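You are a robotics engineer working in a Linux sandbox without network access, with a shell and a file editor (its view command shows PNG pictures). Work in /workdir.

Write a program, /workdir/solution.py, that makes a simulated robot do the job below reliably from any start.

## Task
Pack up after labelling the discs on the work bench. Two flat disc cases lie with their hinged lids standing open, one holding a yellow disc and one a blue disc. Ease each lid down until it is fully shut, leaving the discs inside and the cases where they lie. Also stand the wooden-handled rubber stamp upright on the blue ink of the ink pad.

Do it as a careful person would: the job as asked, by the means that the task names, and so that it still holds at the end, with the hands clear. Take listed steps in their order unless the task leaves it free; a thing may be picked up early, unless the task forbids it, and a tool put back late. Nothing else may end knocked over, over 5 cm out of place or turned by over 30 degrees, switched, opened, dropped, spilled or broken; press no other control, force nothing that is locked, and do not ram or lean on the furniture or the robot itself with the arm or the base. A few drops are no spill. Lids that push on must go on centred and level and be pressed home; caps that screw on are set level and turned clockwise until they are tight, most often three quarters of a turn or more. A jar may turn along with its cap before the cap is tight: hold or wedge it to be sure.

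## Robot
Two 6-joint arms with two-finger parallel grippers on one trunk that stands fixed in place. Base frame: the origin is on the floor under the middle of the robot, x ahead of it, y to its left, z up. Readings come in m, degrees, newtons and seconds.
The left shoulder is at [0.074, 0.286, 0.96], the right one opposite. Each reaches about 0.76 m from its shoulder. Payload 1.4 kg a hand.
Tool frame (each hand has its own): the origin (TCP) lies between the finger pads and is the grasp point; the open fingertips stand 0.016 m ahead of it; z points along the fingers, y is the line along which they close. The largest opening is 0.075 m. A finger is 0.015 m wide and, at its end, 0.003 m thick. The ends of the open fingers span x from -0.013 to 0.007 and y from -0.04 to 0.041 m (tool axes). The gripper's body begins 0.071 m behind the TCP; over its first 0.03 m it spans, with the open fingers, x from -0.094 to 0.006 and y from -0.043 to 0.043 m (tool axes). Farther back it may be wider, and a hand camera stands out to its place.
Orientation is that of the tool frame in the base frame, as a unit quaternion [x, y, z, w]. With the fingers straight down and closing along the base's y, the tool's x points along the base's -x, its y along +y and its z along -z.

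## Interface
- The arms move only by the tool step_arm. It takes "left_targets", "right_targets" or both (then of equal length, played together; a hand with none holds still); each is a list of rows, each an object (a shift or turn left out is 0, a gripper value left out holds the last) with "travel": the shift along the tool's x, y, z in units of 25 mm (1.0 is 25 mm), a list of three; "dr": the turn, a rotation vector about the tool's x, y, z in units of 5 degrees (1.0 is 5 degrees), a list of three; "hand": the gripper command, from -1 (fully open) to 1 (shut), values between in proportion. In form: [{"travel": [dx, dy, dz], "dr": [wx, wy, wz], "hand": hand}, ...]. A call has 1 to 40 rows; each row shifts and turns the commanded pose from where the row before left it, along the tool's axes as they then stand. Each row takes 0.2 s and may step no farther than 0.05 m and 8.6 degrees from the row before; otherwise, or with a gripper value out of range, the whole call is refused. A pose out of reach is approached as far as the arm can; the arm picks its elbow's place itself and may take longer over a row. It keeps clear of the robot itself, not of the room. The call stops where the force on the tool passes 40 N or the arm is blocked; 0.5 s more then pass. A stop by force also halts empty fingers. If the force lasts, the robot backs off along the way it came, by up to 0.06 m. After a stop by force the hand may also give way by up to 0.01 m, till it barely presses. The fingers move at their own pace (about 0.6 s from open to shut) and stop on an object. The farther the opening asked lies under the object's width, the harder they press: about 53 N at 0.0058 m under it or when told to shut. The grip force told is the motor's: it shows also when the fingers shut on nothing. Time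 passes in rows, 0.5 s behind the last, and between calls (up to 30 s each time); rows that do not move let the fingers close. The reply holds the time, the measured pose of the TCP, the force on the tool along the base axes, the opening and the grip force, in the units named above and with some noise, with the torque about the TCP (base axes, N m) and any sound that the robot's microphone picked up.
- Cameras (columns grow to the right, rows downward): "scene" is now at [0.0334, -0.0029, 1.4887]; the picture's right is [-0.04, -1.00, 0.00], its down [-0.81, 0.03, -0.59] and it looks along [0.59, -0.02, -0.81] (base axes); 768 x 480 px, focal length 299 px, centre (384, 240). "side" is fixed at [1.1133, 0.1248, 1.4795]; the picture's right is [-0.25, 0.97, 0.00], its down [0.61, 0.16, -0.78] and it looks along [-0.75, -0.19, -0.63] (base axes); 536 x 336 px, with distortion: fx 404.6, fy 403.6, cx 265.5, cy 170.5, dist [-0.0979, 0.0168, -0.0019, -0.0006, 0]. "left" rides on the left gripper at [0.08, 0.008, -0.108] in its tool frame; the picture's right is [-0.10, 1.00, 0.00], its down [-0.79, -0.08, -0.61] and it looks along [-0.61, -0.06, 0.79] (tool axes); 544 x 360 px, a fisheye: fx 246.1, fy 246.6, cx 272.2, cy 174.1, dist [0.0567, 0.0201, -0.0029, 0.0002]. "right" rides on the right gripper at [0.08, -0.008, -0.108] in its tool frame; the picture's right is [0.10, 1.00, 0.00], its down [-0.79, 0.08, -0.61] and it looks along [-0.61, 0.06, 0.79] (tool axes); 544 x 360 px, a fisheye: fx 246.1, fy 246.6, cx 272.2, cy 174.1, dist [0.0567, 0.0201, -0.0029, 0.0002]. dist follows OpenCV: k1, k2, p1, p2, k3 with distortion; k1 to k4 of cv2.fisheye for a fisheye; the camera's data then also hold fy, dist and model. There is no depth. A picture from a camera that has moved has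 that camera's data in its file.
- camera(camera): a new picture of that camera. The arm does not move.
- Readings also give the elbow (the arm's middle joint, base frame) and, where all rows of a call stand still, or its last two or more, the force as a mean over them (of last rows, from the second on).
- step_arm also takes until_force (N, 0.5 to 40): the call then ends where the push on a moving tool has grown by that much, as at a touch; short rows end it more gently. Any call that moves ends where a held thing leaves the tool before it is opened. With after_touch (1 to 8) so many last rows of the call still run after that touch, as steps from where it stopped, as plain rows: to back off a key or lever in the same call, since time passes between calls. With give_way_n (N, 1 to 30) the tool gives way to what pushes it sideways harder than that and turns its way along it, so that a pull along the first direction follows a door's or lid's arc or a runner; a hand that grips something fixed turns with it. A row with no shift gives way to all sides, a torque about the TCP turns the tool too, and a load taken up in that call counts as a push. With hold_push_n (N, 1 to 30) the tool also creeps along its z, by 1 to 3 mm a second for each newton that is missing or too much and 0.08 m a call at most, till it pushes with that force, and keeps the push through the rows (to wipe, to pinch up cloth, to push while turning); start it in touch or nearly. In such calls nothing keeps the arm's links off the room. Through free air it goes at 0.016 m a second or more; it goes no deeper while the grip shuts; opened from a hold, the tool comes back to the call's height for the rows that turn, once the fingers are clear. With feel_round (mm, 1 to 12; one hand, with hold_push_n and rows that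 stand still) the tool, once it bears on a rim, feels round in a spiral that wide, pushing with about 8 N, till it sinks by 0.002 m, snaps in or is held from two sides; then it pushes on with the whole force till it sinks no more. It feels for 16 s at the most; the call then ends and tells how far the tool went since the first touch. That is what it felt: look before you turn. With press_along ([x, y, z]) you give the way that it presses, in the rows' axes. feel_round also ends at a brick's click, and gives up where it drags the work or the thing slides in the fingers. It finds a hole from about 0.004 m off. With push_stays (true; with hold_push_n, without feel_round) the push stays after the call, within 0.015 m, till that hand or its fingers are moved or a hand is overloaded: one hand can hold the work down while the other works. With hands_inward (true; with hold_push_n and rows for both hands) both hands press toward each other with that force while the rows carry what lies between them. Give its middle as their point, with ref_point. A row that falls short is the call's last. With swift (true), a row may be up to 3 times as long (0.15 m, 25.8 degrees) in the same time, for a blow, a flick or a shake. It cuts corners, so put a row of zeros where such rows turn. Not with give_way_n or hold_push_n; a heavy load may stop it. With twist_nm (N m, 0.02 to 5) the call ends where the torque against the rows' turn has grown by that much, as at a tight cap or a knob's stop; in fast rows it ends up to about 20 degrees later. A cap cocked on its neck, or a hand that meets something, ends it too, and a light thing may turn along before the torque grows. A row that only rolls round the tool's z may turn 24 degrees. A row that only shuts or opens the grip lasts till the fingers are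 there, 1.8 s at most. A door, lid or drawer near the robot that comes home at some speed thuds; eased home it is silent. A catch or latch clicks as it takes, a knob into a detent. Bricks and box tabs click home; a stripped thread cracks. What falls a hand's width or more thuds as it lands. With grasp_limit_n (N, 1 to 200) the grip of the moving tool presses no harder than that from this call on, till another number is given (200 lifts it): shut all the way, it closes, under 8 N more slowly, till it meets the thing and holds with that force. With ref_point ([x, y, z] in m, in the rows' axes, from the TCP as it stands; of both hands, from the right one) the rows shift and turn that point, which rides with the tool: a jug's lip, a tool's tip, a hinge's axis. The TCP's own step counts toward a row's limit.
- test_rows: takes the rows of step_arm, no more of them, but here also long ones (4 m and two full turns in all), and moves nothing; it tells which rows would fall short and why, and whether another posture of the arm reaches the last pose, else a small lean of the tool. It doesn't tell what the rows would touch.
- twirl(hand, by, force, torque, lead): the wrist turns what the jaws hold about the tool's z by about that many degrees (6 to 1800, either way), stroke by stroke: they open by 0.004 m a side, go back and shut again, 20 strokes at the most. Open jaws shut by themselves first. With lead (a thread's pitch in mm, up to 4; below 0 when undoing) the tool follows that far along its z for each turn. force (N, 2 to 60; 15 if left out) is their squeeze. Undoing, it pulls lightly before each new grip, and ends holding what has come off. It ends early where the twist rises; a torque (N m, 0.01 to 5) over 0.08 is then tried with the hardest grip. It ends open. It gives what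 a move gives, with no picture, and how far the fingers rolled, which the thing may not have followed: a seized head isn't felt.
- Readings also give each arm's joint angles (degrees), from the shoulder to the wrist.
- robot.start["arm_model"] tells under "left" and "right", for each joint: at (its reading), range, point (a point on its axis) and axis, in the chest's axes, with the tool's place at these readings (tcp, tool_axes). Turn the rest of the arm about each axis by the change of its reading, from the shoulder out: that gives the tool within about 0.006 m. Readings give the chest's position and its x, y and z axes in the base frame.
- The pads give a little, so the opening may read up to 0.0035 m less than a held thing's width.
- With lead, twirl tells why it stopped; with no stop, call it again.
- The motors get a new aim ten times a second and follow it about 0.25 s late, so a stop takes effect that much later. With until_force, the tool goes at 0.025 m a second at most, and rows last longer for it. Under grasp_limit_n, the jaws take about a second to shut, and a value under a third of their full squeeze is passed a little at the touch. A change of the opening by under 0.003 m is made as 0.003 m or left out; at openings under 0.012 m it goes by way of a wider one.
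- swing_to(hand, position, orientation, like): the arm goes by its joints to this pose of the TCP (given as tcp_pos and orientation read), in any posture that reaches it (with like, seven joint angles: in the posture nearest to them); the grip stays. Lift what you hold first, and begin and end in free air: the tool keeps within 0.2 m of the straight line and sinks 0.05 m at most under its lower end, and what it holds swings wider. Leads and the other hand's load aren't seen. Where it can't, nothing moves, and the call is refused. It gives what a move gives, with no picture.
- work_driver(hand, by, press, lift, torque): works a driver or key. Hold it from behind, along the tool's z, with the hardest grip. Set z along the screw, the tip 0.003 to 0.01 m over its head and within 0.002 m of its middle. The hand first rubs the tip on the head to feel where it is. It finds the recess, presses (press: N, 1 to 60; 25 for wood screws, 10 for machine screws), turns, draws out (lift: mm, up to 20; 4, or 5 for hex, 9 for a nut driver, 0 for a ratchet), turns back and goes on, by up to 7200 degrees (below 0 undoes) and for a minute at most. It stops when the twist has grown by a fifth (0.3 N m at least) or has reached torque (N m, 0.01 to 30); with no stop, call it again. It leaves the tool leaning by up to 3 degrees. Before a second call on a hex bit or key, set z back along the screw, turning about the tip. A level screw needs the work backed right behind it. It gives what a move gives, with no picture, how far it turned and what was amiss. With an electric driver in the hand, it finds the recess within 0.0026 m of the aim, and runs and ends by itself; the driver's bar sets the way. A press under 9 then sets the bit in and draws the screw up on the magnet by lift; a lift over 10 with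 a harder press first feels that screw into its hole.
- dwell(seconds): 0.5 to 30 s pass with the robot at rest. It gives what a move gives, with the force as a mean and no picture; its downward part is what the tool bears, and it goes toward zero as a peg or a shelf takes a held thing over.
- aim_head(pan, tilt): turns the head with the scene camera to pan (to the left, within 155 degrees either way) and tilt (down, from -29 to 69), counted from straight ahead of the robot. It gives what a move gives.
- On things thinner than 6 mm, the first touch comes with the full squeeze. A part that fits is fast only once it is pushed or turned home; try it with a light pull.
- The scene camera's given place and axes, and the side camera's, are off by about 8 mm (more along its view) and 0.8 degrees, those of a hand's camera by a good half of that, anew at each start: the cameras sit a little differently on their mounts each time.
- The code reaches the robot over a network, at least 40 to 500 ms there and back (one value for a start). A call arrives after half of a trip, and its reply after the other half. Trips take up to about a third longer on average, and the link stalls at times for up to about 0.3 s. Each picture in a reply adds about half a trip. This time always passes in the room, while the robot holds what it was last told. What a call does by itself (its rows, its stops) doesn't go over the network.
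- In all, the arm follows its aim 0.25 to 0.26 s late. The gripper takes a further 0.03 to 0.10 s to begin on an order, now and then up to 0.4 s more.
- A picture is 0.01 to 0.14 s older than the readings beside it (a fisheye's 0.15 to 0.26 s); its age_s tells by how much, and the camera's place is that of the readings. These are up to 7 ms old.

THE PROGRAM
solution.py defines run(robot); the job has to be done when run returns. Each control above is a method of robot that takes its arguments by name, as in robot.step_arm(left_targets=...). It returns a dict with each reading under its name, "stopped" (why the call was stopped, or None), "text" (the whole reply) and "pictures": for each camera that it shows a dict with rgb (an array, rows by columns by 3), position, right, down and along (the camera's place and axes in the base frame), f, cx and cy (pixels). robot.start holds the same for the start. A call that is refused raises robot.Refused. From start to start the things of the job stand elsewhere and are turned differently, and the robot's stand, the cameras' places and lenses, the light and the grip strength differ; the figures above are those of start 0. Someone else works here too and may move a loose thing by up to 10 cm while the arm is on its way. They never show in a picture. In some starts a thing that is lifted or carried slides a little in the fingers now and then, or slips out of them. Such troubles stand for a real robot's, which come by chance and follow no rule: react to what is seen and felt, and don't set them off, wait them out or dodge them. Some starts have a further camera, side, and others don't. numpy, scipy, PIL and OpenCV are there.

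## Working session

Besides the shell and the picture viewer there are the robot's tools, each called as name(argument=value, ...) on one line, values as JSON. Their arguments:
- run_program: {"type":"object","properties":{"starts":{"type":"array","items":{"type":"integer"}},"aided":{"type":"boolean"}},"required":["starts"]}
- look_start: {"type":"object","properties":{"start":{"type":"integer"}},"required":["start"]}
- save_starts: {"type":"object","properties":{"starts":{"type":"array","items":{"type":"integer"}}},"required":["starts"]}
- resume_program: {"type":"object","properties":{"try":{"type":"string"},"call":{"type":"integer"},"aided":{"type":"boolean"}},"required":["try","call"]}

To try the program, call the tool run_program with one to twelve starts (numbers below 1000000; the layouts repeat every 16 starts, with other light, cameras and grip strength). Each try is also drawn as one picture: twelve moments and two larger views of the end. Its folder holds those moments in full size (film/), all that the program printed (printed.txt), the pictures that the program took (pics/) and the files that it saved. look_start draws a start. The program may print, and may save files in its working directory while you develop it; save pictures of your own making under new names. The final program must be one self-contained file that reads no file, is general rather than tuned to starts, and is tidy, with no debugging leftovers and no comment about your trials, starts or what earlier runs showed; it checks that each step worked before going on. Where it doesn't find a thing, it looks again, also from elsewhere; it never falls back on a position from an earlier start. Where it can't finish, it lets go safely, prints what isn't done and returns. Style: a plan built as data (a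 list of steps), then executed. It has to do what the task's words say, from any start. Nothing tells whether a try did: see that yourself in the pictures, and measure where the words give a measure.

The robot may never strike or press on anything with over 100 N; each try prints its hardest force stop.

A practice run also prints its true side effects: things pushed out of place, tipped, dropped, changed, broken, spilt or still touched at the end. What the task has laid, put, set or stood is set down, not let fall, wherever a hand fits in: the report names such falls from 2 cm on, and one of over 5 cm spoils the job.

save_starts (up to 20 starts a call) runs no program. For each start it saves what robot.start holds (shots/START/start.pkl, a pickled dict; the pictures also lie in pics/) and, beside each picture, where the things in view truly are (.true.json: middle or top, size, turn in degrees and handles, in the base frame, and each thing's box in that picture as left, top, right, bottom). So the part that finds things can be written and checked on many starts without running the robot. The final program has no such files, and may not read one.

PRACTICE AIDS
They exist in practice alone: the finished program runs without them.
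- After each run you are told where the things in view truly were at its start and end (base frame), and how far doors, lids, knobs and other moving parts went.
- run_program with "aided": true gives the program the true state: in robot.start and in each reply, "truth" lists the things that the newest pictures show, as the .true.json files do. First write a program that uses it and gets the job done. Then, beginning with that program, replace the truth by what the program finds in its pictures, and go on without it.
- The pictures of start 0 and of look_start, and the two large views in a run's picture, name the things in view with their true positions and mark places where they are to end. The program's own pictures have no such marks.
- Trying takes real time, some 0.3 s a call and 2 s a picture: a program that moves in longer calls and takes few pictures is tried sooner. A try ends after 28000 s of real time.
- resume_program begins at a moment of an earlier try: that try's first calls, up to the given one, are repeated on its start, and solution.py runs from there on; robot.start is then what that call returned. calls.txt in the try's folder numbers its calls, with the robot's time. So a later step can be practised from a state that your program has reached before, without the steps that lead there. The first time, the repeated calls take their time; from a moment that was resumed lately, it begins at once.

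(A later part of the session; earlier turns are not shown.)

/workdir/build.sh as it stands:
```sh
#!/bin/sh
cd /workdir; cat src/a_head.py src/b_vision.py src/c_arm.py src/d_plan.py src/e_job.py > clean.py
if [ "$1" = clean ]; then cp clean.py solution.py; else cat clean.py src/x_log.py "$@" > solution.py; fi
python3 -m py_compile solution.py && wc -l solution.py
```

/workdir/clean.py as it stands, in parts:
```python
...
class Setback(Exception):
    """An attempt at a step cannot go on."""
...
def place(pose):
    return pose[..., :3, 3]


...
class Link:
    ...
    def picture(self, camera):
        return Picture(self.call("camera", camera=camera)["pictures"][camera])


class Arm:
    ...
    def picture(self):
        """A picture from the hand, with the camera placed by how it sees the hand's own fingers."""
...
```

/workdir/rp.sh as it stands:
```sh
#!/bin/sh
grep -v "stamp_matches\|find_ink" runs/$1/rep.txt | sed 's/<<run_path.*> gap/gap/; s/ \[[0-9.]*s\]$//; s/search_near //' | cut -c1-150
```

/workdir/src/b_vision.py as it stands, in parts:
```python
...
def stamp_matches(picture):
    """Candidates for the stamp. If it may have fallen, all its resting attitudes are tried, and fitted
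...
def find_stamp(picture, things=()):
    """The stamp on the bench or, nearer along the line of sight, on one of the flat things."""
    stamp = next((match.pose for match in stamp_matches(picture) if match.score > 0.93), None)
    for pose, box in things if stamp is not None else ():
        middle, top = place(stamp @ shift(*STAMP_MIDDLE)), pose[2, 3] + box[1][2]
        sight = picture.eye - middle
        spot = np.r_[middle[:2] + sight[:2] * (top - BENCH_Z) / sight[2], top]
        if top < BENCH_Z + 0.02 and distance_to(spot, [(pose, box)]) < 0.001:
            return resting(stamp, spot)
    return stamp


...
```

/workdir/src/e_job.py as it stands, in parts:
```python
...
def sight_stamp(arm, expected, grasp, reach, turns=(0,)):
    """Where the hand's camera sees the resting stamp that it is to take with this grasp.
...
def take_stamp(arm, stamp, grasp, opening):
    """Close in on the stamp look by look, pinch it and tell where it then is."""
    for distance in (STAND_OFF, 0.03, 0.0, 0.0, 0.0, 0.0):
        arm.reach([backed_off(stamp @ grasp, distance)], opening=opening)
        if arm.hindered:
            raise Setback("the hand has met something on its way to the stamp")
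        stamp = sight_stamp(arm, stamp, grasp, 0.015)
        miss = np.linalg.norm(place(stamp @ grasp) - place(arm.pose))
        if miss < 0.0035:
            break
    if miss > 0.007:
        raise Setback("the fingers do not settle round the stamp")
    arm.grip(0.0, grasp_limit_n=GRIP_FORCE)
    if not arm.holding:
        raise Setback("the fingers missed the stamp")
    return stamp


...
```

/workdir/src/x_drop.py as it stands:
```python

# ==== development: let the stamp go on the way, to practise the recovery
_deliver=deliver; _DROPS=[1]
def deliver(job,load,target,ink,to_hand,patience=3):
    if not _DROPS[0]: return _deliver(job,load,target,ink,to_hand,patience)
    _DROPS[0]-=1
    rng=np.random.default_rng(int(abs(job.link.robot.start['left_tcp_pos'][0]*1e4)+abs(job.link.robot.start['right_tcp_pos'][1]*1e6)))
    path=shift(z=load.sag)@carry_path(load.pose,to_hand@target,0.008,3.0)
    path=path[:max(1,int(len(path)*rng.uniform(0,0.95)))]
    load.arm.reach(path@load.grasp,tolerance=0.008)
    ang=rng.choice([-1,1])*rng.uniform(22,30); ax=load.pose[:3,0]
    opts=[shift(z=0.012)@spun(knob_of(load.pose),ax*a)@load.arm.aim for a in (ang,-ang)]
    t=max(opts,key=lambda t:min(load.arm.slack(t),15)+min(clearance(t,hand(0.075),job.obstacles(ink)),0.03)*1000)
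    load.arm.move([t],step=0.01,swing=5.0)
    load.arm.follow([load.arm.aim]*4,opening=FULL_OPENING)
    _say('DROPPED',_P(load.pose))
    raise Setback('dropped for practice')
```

View /workdir/runs/026_start227/film.png

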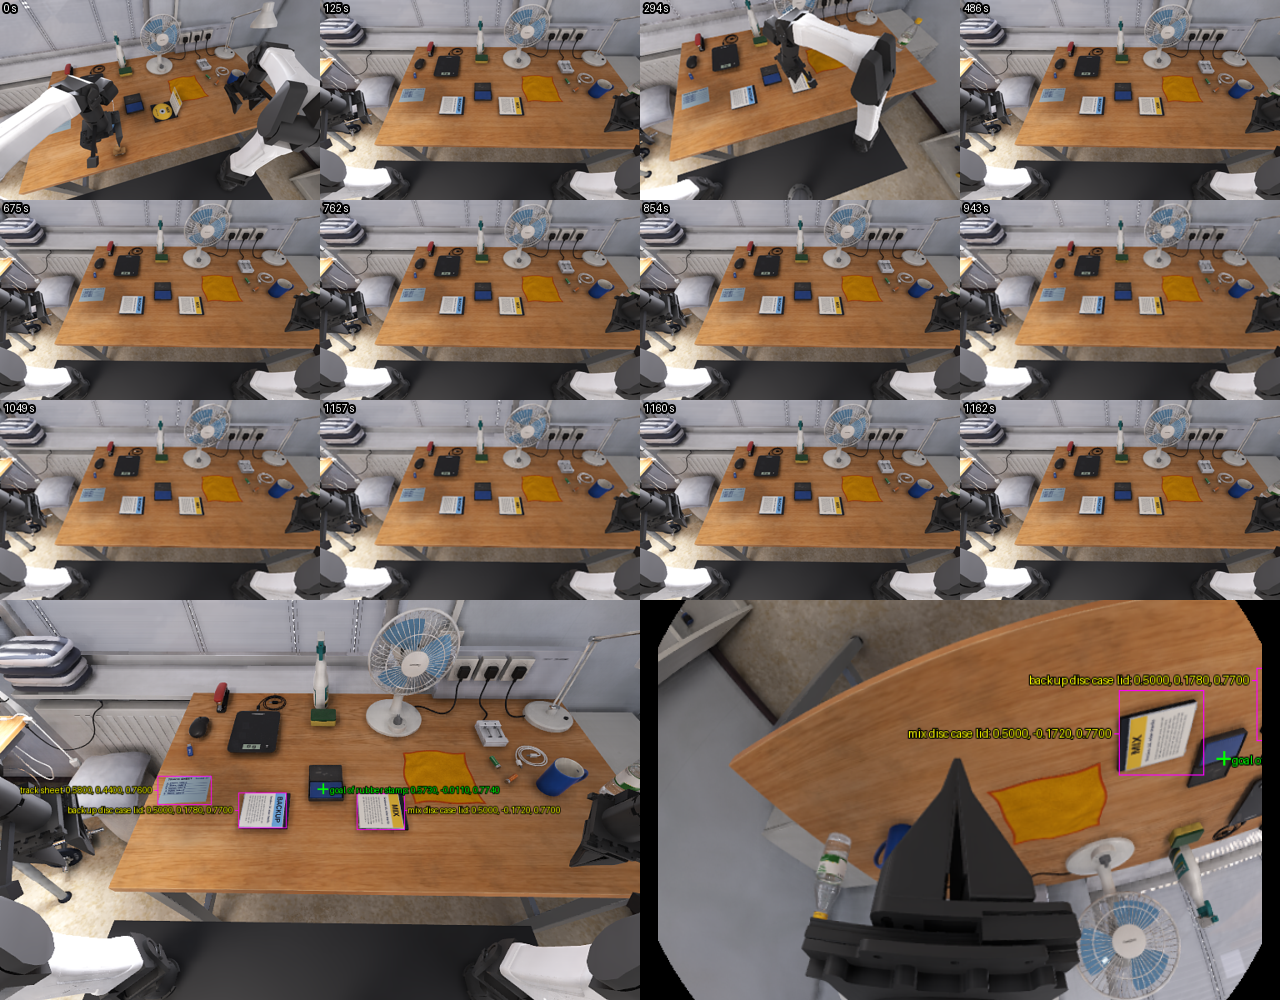

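```bash
cd /workdir && cat aims.py; for r in 025_start214 026_start222 026_start223; do grep -n "met something" runs/$r/rep.txt; done; python3 aims.py 025_start214 64 72; python3 aims.py 026_start222 72 84;  ./rp.sh 026_start222 | sed -n '/DROPPED/,$p' | sed -n 34,62p; ./rp.sh 026_start223 | sed -n '/DROPPED/,$p' | head -20
```

```text
import sys,pickle,numpy as np
from clean import *
np.set_printoptions(precision=1,suppress=True,linewidth=200)
L=pickle.load(open(f'runs/{sys.argv[1]}/log.pkl','rb')); a,b=int(sys.argv[2]),int(sys.argv[3])
class R: pass
r=R(); r.start=L[0][2]; link=Link(r); arms={s:Arm(link,s) for s in('left','right')}
for i,(n,k,rep) in enumerate(L):
    if n=='note': continue
    link.readings.update(rep)
    for s,arm in arms.items():
        if f'{s}_targets' in k:
            for row in k[f'{s}_targets']:
                c=shift(*np.array(row['travel'])*0.025); c[:3,:3]=Rotation.from_rotvec(np.array(row['dr'])*5,degrees=True).as_matrix(); arm.aim=arm.aim@c
            if rep['stopped']: arm.aim=arm.pose
            if a<=i<=b: print(i,s[0],len(k[f'{s}_targets']),'aim',1000*place(arm.aim),'lag',1000*(place(arm.pose)-place(arm.aim)),'jaim',arm.joints(arm.aim),'jlag',arm.joints(arm.pose)-arm.joints(arm.aim),'F',np.array(rep[f'{s}_force']))
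32:  162 #70 take_stamp SETBACK the hand has met something on its way to the stamp
43:  217 #90 take_stamp SETBACK the hand has met something on its way to the stamp
34:  187 #82 take_stamp SETBACK the hand has met something on its way to the stamp
66:  338 #166 take_stamp SETBACK the hand has met something on its way to the stamp
77:  410 #187 take_stamp SETBACK the hand has met something on its way to the stamp
30:  134 #60 take_stamp SETBACK the hand has met something on its way to the stamp
65 l 6 aim [516.8  16.3 822. ] lag [2.1 1.2 5.8] jaim [-18.2  63.7  55.3  54.7 -32.8 -92.4] jlag [ 0.2 -0.4 -0.4  0.4 -0.1  0.4] F [-4.4  1.3  1.4]
66 l 3 aim [514.   16.9 808. ] lag [2.9 1.4 7.4] jaim [-18.2  64.1  57.9  51.7 -32.8 -92.4] jlag [ 0.3 -0.4 -1.   1.  -0.1  0.6] F [ 5.5 -1.4  0.6]
69 l 5 aim [509.4   0.2 770.8] lag [ 4.5  0.8 11.3] jaim [-20.2  67.1  61.   43.5 -32.3 -96.2] jlag [ 0.3 -1.  -0.6  0.8 -0.1  0.3] F [3.5 0.3 2.2]
70 l 2 aim [507.8   0.8 767. ] lag [ 6.2  0.2 14.9] jaim [-20.2  67.1  62.   42.6 -32.3 -96.2] jlag [ 0.3 -1.2 -1.1  1.3 -0.1  0.2] F [ 5.2 -0.5  4.6]
71 l 10 aim [518.   42.3 866.9] lag [-1.4 -0.7 -8.7] jaim [-15.3  56.8  58.3  58.5 -33.  -90.5] jlag [-0.2  0.8  0.2 -0.3  0.5 -0.5] F [10.5 -3.2 -1.9]
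72 l 26 aim [ 240.  450. 1020.] lag [ 1.1 -0.5  1.9] jaim [ 39.3  -8.9 102.8  74.5  -2.9  14. ] jlag [-0.2  0.2 -0.6  0.4  0.  -0.5] F [ 0.8  0.7 -0.1]
74 r 5 aim [402.6 -16.8 784.3] lag [-1.   0.8  2.9] jaim [ 40.9  41.   94.8  26.8 -11.7  33.1] jlag [ 0.2 -0.5  0.2  0.2 -0.1 -0.1] F [-6.  -4.2  1.8]
75 r 2 aim [402.5 -17.3 780.8] lag [0.2 1.6 5.1] jaim [ 40.8  41.3  95.1  26.1 -11.7  33.1] jlag [ 0.1 -0.5 -0.3  0.6  0.  -0.1] F [-2.  -1.8  1.5]
76 r 2 aim [401.2 -18.1 778.7] lag [2.1 2.8 6.5] jaim [ 40.9  41.3  95.7  25.5 -11.7  33.1] jlag [ 0.1 -0.6 -0.5  0.4 -0.1  0. ] F [0.  0.7 1.4]
77 r 2 aim [399.4 -19.3 777.3] lag [3.2 3.8 6.5] jaim [ 40.9  41.1  96.5  25.  -11.7  33.2] jlag [ 0.1 -0.4 -1.   0.7 -0.  -0.1] F [0.9 2.  2.9]
80 r 2 aim [397.7 -22.8 777.3] lag [4.8 6.8 6.5] jaim [ 40.7  40.4  97.7  24.4 -11.6  33. ] jlag [ 0.3 -0.3 -1.  -0.1 -0.1  0.2] F [2.6 4.2 1.7]
81 r 2 aim [396.  -25.7 777.3] lag [6.4 9.1 6.6] jaim [ 40.5  39.8  98.7  23.9 -11.6  32.8] jlag [ 0.3 -0.2 -1.  -0.8  0.1  0.2] F [2.7 4.1 0.9]
82 r 2 aim [394.4 -28.  777.3] lag [ 7.9 11.2  6.4] jaim [ 40.4  39.4  99.6  23.5 -11.6  32.7] jlag [ 0.4 -0.  -1.2 -1.2  0.1  0.4] F [1.9 3.5 2. ]
83 r 9 aim [373.6 -21.9 875.3] lag [-1.1 -2.2 -6.9] jaim [ 43.   25.6  97.4  37.5 -12.2  35.1] jlag [-0.3  1.  -0.1  0.2  0.5 -0.3] F [ 0.8  0.4 -1.6]
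84 r 22 aim [ 240. -450. 1020.] lag [ 2.8 -1.   0.9] jaim [-39.3  -8.9 102.8  74.5   2.9 -14. ] jlag [ 0.6  0.7 -0.7  0.1 -0.5  0.3] F [ 2.6 -1.3  1.4]
  325 #152 plan_stamp_move right cost 8.1 tilt 57 -> (578 -77 774 h93 l0) 
  328 #156 0.61 (427 -54 771 h-119 l93) plain d [-2.7 -1.4 -0. ] TRUE [0.383, -0.031, 0.776] tilt 89
  333 #162 0.56 (429 -59 770 h-120 l92) plain d [ 2.7 -4.7  0.9] TRUE [0.383, -0.031, 0.776] tilt 89
  338 #166 take_stamp SETBACK the hand has met something on its way to the stamp
  352 #170 find_stamp_on_ink None 
  352 #171 find_stamp (445 -63 775 h-115 l90) 
  352 #171 plan_stamp_move right cost 13.2 tilt 72 -> (577 -77 774 h93 l0) 
  386 #176 0.65 (432 -53 773 h-120 l87) plain d [-11.8  12.9  -0.9] TRUE [0.383, -0.031, 0.776] tilt 89
  386 #176 plan_stamp_move right cost 16.2 tilt 57 -> (577 -77 774 h93 l0) 
  403 #180 0.61 (427 -53 771 h-120 l92) plain d [-5.9 -0.3 -4.9] TRUE [0.383, -0.031, 0.776] tilt 89
  406 #184 0.57 (429 -59 772 h-120 l94) plain d [ 2.4 -5.4  0.4] TRUE [0.383, -0.031, 0.776] tilt 89
  410 #187 take_stamp SETBACK the hand has met something on its way to the stamp
  424 #191 find_stamp_on_ink None 
  424 #192 find_stamp (445 -63 775 h-115 l90) 
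  424 #192 plan_stamp_move right cost 13.1 tilt 72 -> (577 -76 774 h93 l0) 
  460 #197 0.65 (432 -53 774 h-120 l89) plain d [-12.4  12.8  -0.3] TRUE [0.383, -0.031, 0.776] tilt 89
  460 #197 plan_stamp_move right cost 20.3 tilt 72 -> (577 -76 774 h93 l0) 
  477 #201 0.64 (429 -51 773 h-119 l89) plain d [-3.2  1.3 -1.9] TRUE [0.383, -0.031, 0.776] tilt 89
  480 #205 0.61 (430 -56 772 h-119 l88) plain d [ 1.1 -4.9 -0.6] TRUE [0.383, -0.031, 0.776] tilt 89
  482 #208 0.57 (430 -60 771 h-120 l90) plain d [ 0.6 -2.4 -2.9] TRUE [0.383, -0.031, 0.776] tilt 89
  487 #214 0.59 (431 -60 771 h-120 l89) plain d [ 0.5 -0.5 -0.1] TRUE [0.383, -0.031, 0.776] tilt 89
  491 #215 take_stamp (431 -60 771 h-120 l90) droop [0. 0. 0.] gap 0.0304 kit [-6.7  3.4  4.8]
  494 #219 0.57 (431 -62 816 h-122 l93) plain d [2.8 1.9 6.6] TRUE [0.383, -0.031, 0.81] tilt 89
  494 #219 look  gap 0.0304 kit [-3.2  0.2 -1. ] pose (431 -62 816 h-122 l93)
  507 #223 0.68 (523 -69 796 h90 l3) plain d [5.1 0.2 2.2] TRUE [0.519, -0.069, 0.847] tilt 7
  507 #223 look  gap 0.0304 kit [-6.7  0.1  3.3] pose (523 -69 796 h90 l3)
  507 #225 0.70 (602 -70 782 h93 l6) ink d [38.2  0.4 12.6]
  512 #228 0.71 (603 -70 810 h94 l5) plain d [ 0.1 -0.2 -0.5] TRUE [0.601, -0.075, 0.859] tilt 2
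  512 #228 look  gap 0.0304 kit [-6.3 -0.2  3.5] pose (603 -70 810 h94 l5)
  100 #51 DROPPED (433 -30 813 h128 l25)
  109 #54 find_stamp_on_ink None 
  109 #55 find_stamp (405 -44 775 h-66 l90) 
  109 #55 plan_stamp_move left cost 8.1 tilt 57 -> (617 -24 774 h51 l0) 
  132 #59 0.61 (357 -33 773 h-63 l85) plain d [-47.1   9.3   0.6] TRUE [0.31, -0.047, 0.776] tilt 89
  132 #59 plan_stamp_move left cost 8.3 tilt 57 -> (617 -24 774 h51 l0) 
  134 #60 take_stamp SETBACK the hand has met something on its way to the stamp
  143 #63 find_stamp_on_ink None 
  143 #64 find_stamp (354 -17 775 h-64 l90) 
  143 #64 plan_stamp_move right cost 26.9 BLOCK tilt -180 -> (390 -68 775 h-120 l90) 
  178 #68 0.61 (367 -28 779 h-64 l90) plain d [ 13.  -11.8   3.9] TRUE [0.31, -0.047, 0.776] tilt 89
  178 #68 plan_stamp_move right cost 26.9 BLOCK tilt -180 -> (390 -68 775 h-120 l90) 
  193 #71 0.60 (366 -28 779 h-64 l90) plain d [ 0.2 -0.7  1.1] TRUE [0.31, -0.047, 0.776] tilt 89
  198 #77 0.56 (367 -26 777 h-64 l91) plain d [ 0.4  2.1 -2.3] TRUE [0.31, -0.047, 0.776] tilt 89
  201 #81 0.56 (368 -26 775 h-65 l90) plain d [ 1.9  0.3 -1. ] TRUE [0.31, -0.047, 0.776] tilt 89
  204 #82 take_stamp (368 -25 775 h-65 l90) droop [0. 0. 0.] gap 0.0166 kit [20.8 50.8 18. ]
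  207 #86 0.58 (367 -24 812 h-63 l87) plain d [-0.4 -1.3  2.9] TRUE [0.308, -0.046, 0.813] tilt 89
  207 #86 look  gap 0.0166 kit [21.6 51.8 15. ] pose (367 -24 812 h-63 l87)
  212 #89 0.61 (400 -73 813 h-119 l90) plain d [ 0.6  0.9 -1.6] TRUE [0.344, -0.035, 0.813] tilt 91
  212 #89 look  gap 0.0166 kit [20.7 51.8 16.8] pose (400 -73 813 h-119 l90)
```

```bash
cd /workdir && python3 - <<'EOF'
p='src/e_job.py'; s=open(p).read()
s=s.replace('''        if arm.hindered:
            raise Setback("the hand has met something on its way to the stamp")
        stamp = sight_stamp(arm, stamp, grasp, 0.015)
        miss = np.linalg.norm(place(stamp @ grasp) - place(arm.pose))
        if miss < 0.0035:
            break
''','''        if arm.hindered and distance:
            raise Setback("the hand has met something on its way to the stamp")
        stamp = sight_stamp(arm, stamp, grasp, 0.015)
        miss = np.linalg.norm(place(stamp @ grasp) - place(arm.pose))
        if miss < 0.0035 or arm.hindered:
            break
''')
open(p,'w').write(s)
p='src/b_vision.py'; s=open(p).read()
s=s.replace('''    stamp = next((match.pose for match in stamp_matches(picture) if match.score > 0.93), None)
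''','''    least = 1.0 if picture.changed is None else 0.9
    stamp = next((match.pose for match in stamp_matches(picture) if match.score > least), None)
''')
open(p,'w').write(s)
EOF
./build.sh src/x_drop.py
cat > lint.py <<'EOF'
import ast,re,sys,collections
src=open('clean.py').read(); t=ast.parse(src)
print('long',[(i+1,len(l)) for i,l in enumerate(src.splitlines()) if len(l)>120])
print('trailing',[i+1 for i,l in enumerate(src.splitlines()) if l!=l.rstrip()])
defs=set(); uses=collections.Counter()
for n in ast.walk(t):
    if isinstance(n,(ast.FunctionDef,ast.ClassDef)): defs.add(n.name)
    if isinstance(n,ast.Name):
        if isinstance(n.ctx,ast.Store): defs.add(n.id)
        else: uses[n.id]+=1
    if isinstance(n,ast.Attribute):
        if isinstance(n.ctx,ast.Store): defs.add(n.attr)
        else: uses[n.attr]+=1
    if isinstance(n,ast.alias): defs.add(n.asname or n.name)
    if isinstance(n,ast.arg): defs.add(n.arg)
print('unused',sorted(d for d in defs if not uses[d]))
for f in ast.walk(t):
    if isinstance(f,ast.FunctionDef):
        st={n.id for n in ast.walk(f) if isinstance(n,ast.Name) and isinstance(n.ctx,ast.Store)}|{a.arg for a in f.args.args}
        ld={n.id for n in ast.walk(f) if isinstance(n,ast.Name) and isinstance(n.ctx,ast.Load)}
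        if st-ld-{'_','self'}: print(f.name,st-ld-{'_'})
EOF
python3 lint.py; sed -n '/^def stamp_outline/,/^def open_case_outline/p' clean.py
```

```text
1396 solution.py
long []
trailing []
unused ['_', '__init__']
def stamp_outline(eye, with_sole=False):
    """The block and the sole as prisms, the handle as the envelope of balls along its axis."""
    spacing = max(0.002, np.linalg.norm(eye) / 250)
    centres = np.outer(HANDLE_Z, (0, 0, 1))
    sight = centres[-1] - eye
    first = np.cross(sight, (0, 1e-6, 1))
    second = np.cross(first, sight)
    first, second = first / np.linalg.norm(first), second / np.linalg.norm(second)
    spokes = circle(int(2 * np.pi * HANDLE_R[-1] / spacing))[:, :2] @ (first, second)
    knob = Outline(centres[-1] + HANDLE_R[-1] * spokes, spokes, np.full(len(spokes), spacing))
    slope = np.clip(np.gradient(HANDLE_R, HANDLE_Z) / max(second[2], 1e-3), -0.9, 0.9)[:, None]
    flanks = [centres + HANDLE_R[:, None] * (side * np.sqrt(1 - slope ** 2) * first - slope * second)
              for side in (-1, 1)]
    parts = [lines(flank[:-1], flank[1:], centres[5], eye, spacing) for flank in flanks]
    if with_sole:
        sole = prism(rectangle(*np.outer(SOLE_HALF, (-1, 1)), 0)[:, :2], 0.0, BLOCK_Z[0], eye, spacing)
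        parts.append(kept(sole, sole.points[:, 2] < BLOCK_Z[0] - 0.0001))
    outline = joined(knob, *parts, prism(BLOCK_PLAN, *BLOCK_Z, eye, spacing))
    rays = outline.points - eye
    rays /= np.linalg.norm(rays, axis=1, keepdims=True)
    misses = np.linalg.norm(np.cross(rays[:, None], centres - eye), axis=-1)
    covered = (misses < HANDLE_R - 0.0007).any(1) & ((outline.points[:, 2] > BLOCK_Z[1]) | (eye[2] > BLOCK_Z[1]))
    core = np.c_[np.outer((-1, 1), np.subtract(BLOCK_HALF, 0.002)), (0.001, BLOCK_Z[1] - 0.001)]
    return kept(outline, ~covered & ~behind_box(outline.points, eye, *core))


def ink_outline(eye):
    x, y = INK_HALF
    return loop(rectangle((-x, x), (-y, y), 0), eye, max(0.003, np.linalg.norm(eye) / 200))


def disc_outline(eye):
    return loop(circle(60) * DISC_RADIUS + (0, 0, DISC_Z), eye, 1.0)


def open_case_outline(eye):
```

run_program(starts=[222,228,229,230,231,233], aided=true)

```text
start 222: the program ran to its end; ended at 200 s after 99 calls; force stops 0; side effects: none; picture: runs/027_start222/film.png
truly, at the start (base frame, m): mix disc case lid middle [0.5, -0.297, 0.833], turned to 100.0 degrees (shut 0.0, open 170.0); backup disc case lid middle [0.5, 0.053, 0.833], turned to 100.0 degrees (shut 0.0, open 170.0); rubber stamp middle [0.433, -0.017, 0.799], turned -70.0 degrees; ink pad top [0.571, -0.071, 0.774], turned -87.0 degrees; backup disc case middle [0.5, 0.122, 0.764], turned -180.0 degrees; backup disc middle [0.5, 0.13, 0.765], turned -180.0 degrees; mix disc case middle [0.5, -0.228, 0.764], turned -180.0 degrees; mix disc middle [0.5, -0.22, 0.765], turned -180.0 degrees; ink pad middle [0.607, -0.069, 0.768], turned -87.0 degrees
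truly, at the end (base frame, m): mix disc case lid middle [0.5, -0.222, 0.77], turned to -0.0 degrees (shut 0.0, open 170.0); backup disc case lid middle [0.5, 0.128, 0.77], turned to -0.0 degrees (shut 0.0, open 170.0); rubber stamp middle [0.577, -0.073, 0.813], turned 93.0 degrees; ink pad top [0.572, -0.072, 0.774], turned -88.0 degrees; mix disc case middle [0.5, -0.228, 0.764], turned -180.0 degrees; mix disc middle [0.5, -0.22, 0.765], turned -180.0 degrees; track sheet middle [0.58, 0.39, 0.76], turned -86.0 degrees
truly, parts that move: mix disc case lid turns from 0 (shut) to 170 (open) degrees: 100 at the start, -0 to 100 on the way, -0 at the end; backup disc case lid turns from 0 (shut) to 170 (open) degrees: 100 at the start, -0 to 100 on the way, -0 at the end; desk fan vanes turns from 0 (shut) to 180 (open) degrees: -0 at the start, -0 to -0 on the way, -0 at the end; desk fan speed dial turns from 0 (shut) to 120 (open) degrees: 0 at the start, 0 to 0 on the way, 0 at the end; kitchen scale tare button slides from 0 (shut) to 2 (open) mm: -0 at the start, -0 to -0 on the way, -0 at the end; spray bottle trigger turns from 0 (shut) to 20 (open) degrees: -0 at the start, -0 to -0 on the way, -0 at the end
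Setback: dropped for practice
Both cases are shut and the stamp stands on the ink.

start 228: the program ran to its end; ended at 397 s after 204 calls; force stops 0; side effects: none; picture: runs/027_start228/film.png
truly, at the start (base frame, m): mix disc case lid middle [0.5, -0.297, 0.833], turned to 100.0 degrees (shut 0.0, open 170.0); backup disc case lid middle [0.5, 0.053, 0.833], turned to 100.0 degrees (shut 0.0, open 170.0); rubber stamp middle [0.345, 0.082, 0.799], turned 171.0 degrees; ink pad top [0.69, -0.042, 0.774], turned 82.0 degrees; backup disc case middle [0.5, 0.122, 0.764], turned -180.0 degrees; backup disc middle [0.5, 0.13, 0.765], turned -180.0 degrees; mix disc case middle [0.5, -0.228, 0.764], turned -180.0 degrees; mix disc middle [0.5, -0.22, 0.765], turned -180.0 degrees
truly, at the end (base frame, m): mix disc case lid middle [0.5, -0.221, 0.77], turned to -0.0 degrees (shut 0.0, open 170.0); backup disc case lid middle [0.5, 0.13, 0.77], turned to -0.0 degrees (shut 0.0, open 170.0); rubber stamp middle [0.701, -0.04, 0.813], turned 85.0 degrees; ink pad top [0.695, -0.039, 0.774], turned 84.0 degrees; mix disc case middle [0.5, -0.228, 0.764], turned -180.0 degrees; mix disc middle [0.5, -0.22, 0.765], turned -180.0 degrees; track sheet middle [0.58, 0.39, 0.76], turned -86.0 degrees
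truly, parts that move: mix disc case lid turns from 0 (shut) to 170 (open) degrees: 100 at the start, -0 to 100 on the way, -0 at the end; backup disc case lid turns from 0 (shut) to 170 (open) degrees: 100 at the start, -0 to 100 on the way, -0 at the end; desk fan vanes turns from 0 (shut) to 180 (open) degrees: -0 at the start, -0 to -0 on the way, -0 at the end; desk fan speed dial turns from 0 (shut) to 120 (open) degrees: 0 at the start, 0 to 0 on the way, 0 at the end; kitchen scale tare button slides from 0 (shut) to 2 (open) mm: -0 at the start, -0 to -0 on the way, -0 at the end; spray bottle trigger turns from 0 (shut) to 20 (open) degrees: -0 at the start, -0 to -0 on the way, -0 at the end
Setback: dropped for practice
Both cases are shut and the stamp stands on the ink.

start 229: the program ran to its end; ended at 457 s after 195 calls; force stops 0; side effects: none; picture: runs/027_start229/film.png
truly, at the start (base frame, m): mix disc case lid middle [0.55, -0.247, 0.833], turned to 100.0 degrees (shut 0.0, open 170.0); backup disc case lid middle [0.55, 0.103, 0.833], turned to 100.0 degrees (shut 0.0, open 170.0); rubber stamp middle [0.404, 0.052, 0.799], turned 41.0 degrees; ink pad top [0.694, -0.079, 0.774], turned -144.0 degrees; backup disc case middle [0.55, 0.172, 0.764], turned -180.0 degrees; backup disc middle [0.55, 0.18, 0.765], turned -180.0 degrees
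truly, at the end (base frame, m): mix disc case lid middle [0.55, -0.172, 0.77], turned to -0.0 degrees (shut 0.0, open 170.0); backup disc case lid middle [0.55, 0.178, 0.77], turned to -0.0 degrees (shut 0.0, open 170.0); rubber stamp middle [0.693, -0.078, 0.813], turned 36.0 degrees; ink pad top [0.695, -0.078, 0.774], turned -144.0 degrees
truly, parts that move: mix disc case lid turns from 0 (shut) to 170 (open) degrees: 100 at the start, -0 to 100 on the way, -0 at the end; backup disc case lid turns from 0 (shut) to 170 (open) degrees: 100 at the start, -0 to 100 on the way, -0 at the end; desk fan vanes turns from 0 (shut) to 180 (open) degrees: -0 at the start, -0 to -0 on the way, -0 at the end; desk fan speed dial turns from 0 (shut) to 120 (open) degrees: 0 at the start, 0 to 0 on the way, 0 at the end; kitchen scale tare button slides from 0 (shut) to 2 (open) mm: -0 at the start, -0 to -0 on the way, -0 at the end; spray bottle trigger turns from 0 (shut) to 20 (open) degrees: -0 at the start, -0 to -0 on the way, -0 at the end
Setback: dropped for practice
Both cases are shut and the stamp stands on the ink.

start 230: the program ran to its end; ended at 418 s after 212 calls; force stops 0; side effects: none; picture: runs/027_start230/film.png
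truly, at the start (base frame, m): mix disc case lid middle [0.55, -0.297, 0.833], turned to 100.0 degrees (shut 0.0, open 170.0); backup disc case lid middle [0.55, 0.053, 0.833], turned to 100.0 degrees (shut 0.0, open 170.0); rubber stamp middle [0.394, -0.119, 0.799], turned 149.0 degrees; ink pad top [0.729, -0.066, 0.774], turned 19.0 degrees; backup disc middle [0.55, 0.13, 0.765], turned -180.0 degrees; backup disc case middle [0.55, 0.122, 0.764], turned -180.0 degrees
truly, at the end (base frame, m): mix disc case lid middle [0.55, -0.221, 0.77], turned to -0.0 degrees (shut 0.0, open 170.0); backup disc case lid middle [0.55, 0.128, 0.77], turned to -0.0 degrees (shut 0.0, open 170.0); rubber stamp middle [0.729, -0.063, 0.813], turned -160.0 degrees; ink pad top [0.731, -0.066, 0.774], turned 20.0 degrees
truly, parts that move: mix disc case lid turns from 0 (shut) to 170 (open) degrees: 100 at the start, -0 to 100 on the way, -0 at the end; backup disc case lid turns from 0 (shut) to 170 (open) degrees: 100 at the start, -0 to 100 on the way, -0 at the end; desk fan vanes turns from 0 (shut) to 180 (open) degrees: -0 at the start, -0 to -0 on the way, -0 at the end; desk fan speed dial turns from 0 (shut) to 120 (open) degrees: 0 at the start, 0 to 0 on the way, 0 at the end; kitchen scale tare button slides from 0 (shut) to 2 (open) mm: -0 at the start, -0 to -0 on the way, -0 at the end; spray bottle trigger turns from 0 (shut) to 20 (open) degrees: -0 at the start, -0 to -0 on the way, -0 at the end
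Setback: dropped for practice
Setback: the stamp is not where it was
Both cases are shut and the stamp stands on the ink.

start 231: the program ran to its end; ended at 401 s after 155 calls; force stops 0; side effects: none; picture: runs/027_start231/film.png
truly, at the start (base frame, m): mix disc case lid middle [0.5, -0.247, 0.833], turned to 100.0 degrees (shut 0.0, open 170.0); backup disc case lid middle [0.5, 0.103, 0.833], turned to 100.0 degrees (shut 0.0, open 170.0); rubber stamp middle [0.465, -0.004, 0.799], turned -107.0 degrees; ink pad top [0.652, 0.031, 0.774], turned -93.0 degrees; backup disc case middle [0.5, 0.172, 0.764], turned -180.0 degrees; backup disc middle [0.5, 0.18, 0.765], turned -180.0 degrees; mix disc middle [0.5, -0.17, 0.765], turned -180.0 degrees; mix disc case middle [0.5, -0.178, 0.764], turned -180.0 degrees
truly, at the end (base frame, m): mix disc case lid middle [0.5, -0.172, 0.77], turned to -0.0 degrees (shut 0.0, open 170.0); backup disc case lid middle [0.5, 0.178, 0.77], turned to -0.0 degrees (shut 0.0, open 170.0); rubber stamp middle [0.657, 0.033, 0.813], turned -93.0 degrees; ink pad top [0.652, 0.031, 0.774], turned -93.0 degrees; track sheet middle [0.58, 0.44, 0.76], turned -86.0 degrees
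truly, parts that move: mix disc case lid turns from 0 (shut) to 170 (open) degrees: 100 at the start, -0 to 100 on the way, -0 at the end; backup disc case lid turns from 0 (shut) to 170 (open) degrees: 100 at the start, -0 to 100 on the way, -0 at the end; desk fan vanes turns from 0 (shut) to 180 (open) degrees: -0 at the start, -0 to -0 on the way, -0 at the end; desk fan speed dial turns from 0 (shut) to 120 (open) degrees: 0 at the start, 0 to 0 on the way, 0 at the end; kitchen scale tare button slides from 0 (shut) to 2 (open) mm: -0 at the start, -0 to -0 on the way, -0 at the end; spray bottle trigger turns from 0 (shut) to 20 (open) degrees: -0 at the start, -0 to -0 on the way, -0 at the end
Setback: dropped for practice
Setback: the stamp is not where it was
Setback: the stamp is not where it was
Setback: the stamp is not where it was
Both cases are shut and the stamp stands on the ink.

start 233: the program ran to its end; ended at 186 s after 97 calls; force stops 0; side effects: none; picture: runs/027_start233/film.png
truly, at the start (base frame, m): mix disc case lid middle [0.5, -0.297, 0.833], turned to 100.0 degrees (shut 0.0, open 170.0); backup disc case lid middle [0.5, 0.053, 0.833], turned to 100.0 degrees (shut 0.0, open 170.0); rubber stamp middle [0.394, 0.007, 0.799], turned 120.0 degrees; ink pad top [0.683, -0.052, 0.774], turned 73.0 degrees; backup disc case middle [0.5, 0.122, 0.764], turned -180.0 degrees; backup disc middle [0.5, 0.13, 0.765], turned -180.0 degrees; mix disc case middle [0.5, -0.228, 0.764], turned -180.0 degrees; mix disc middle [0.5, -0.22, 0.765], turned -180.0 degrees
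truly, at the end (base frame, m): mix disc case lid middle [0.5, -0.222, 0.77], turned to -0.0 degrees (shut 0.0, open 170.0); backup disc case lid middle [0.5, 0.128, 0.77], turned to -0.0 degrees (shut 0.0, open 170.0); rubber stamp middle [0.684, -0.052, 0.813], turned 70.0 degrees; ink pad top [0.684, -0.052, 0.774], turned 73.0 degrees; mix disc case middle [0.5, -0.228, 0.764], turned -180.0 degrees; track sheet middle [0.58, 0.39, 0.76], turned -86.0 degrees; mix disc middle [0.5, -0.22, 0.765], turned -180.0 degrees
truly, parts that move: mix disc case lid turns from 0 (shut) to 170 (open) degrees: 100 at the start, -0 to 100 on the way, -0 at the end; backup disc case lid turns from 0 (shut) to 170 (open) degrees: 100 at the start, -0 to 100 on the way, -0 at the end; desk fan vanes turns from 0 (shut) to 180 (open) degrees: -0 at the start, -0 to -0 on the way, -0 at the end; desk fan speed dial turns from 0 (shut) to 120 (open) degrees: 0 at the start, 0 to 0 on the way, 0 at the end; kitchen scale tare button slides from 0 (shut) to 2 (open) mm: -0 at the start, -0 to -0 on the way, -0 at the end; spray bottle trigger turns from 0 (shut) to 20 (open) degrees: -0 at the start, -0 to -0 on the way, -0 at the end
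Setback: dropped for practice
Both cases are shut and the stamp stands on the ink.
```

```bash
cd /workdir && rm -rf src_v3 && cp -r src src_v3 && ./build.sh
```

```text
1379 solution.py
```

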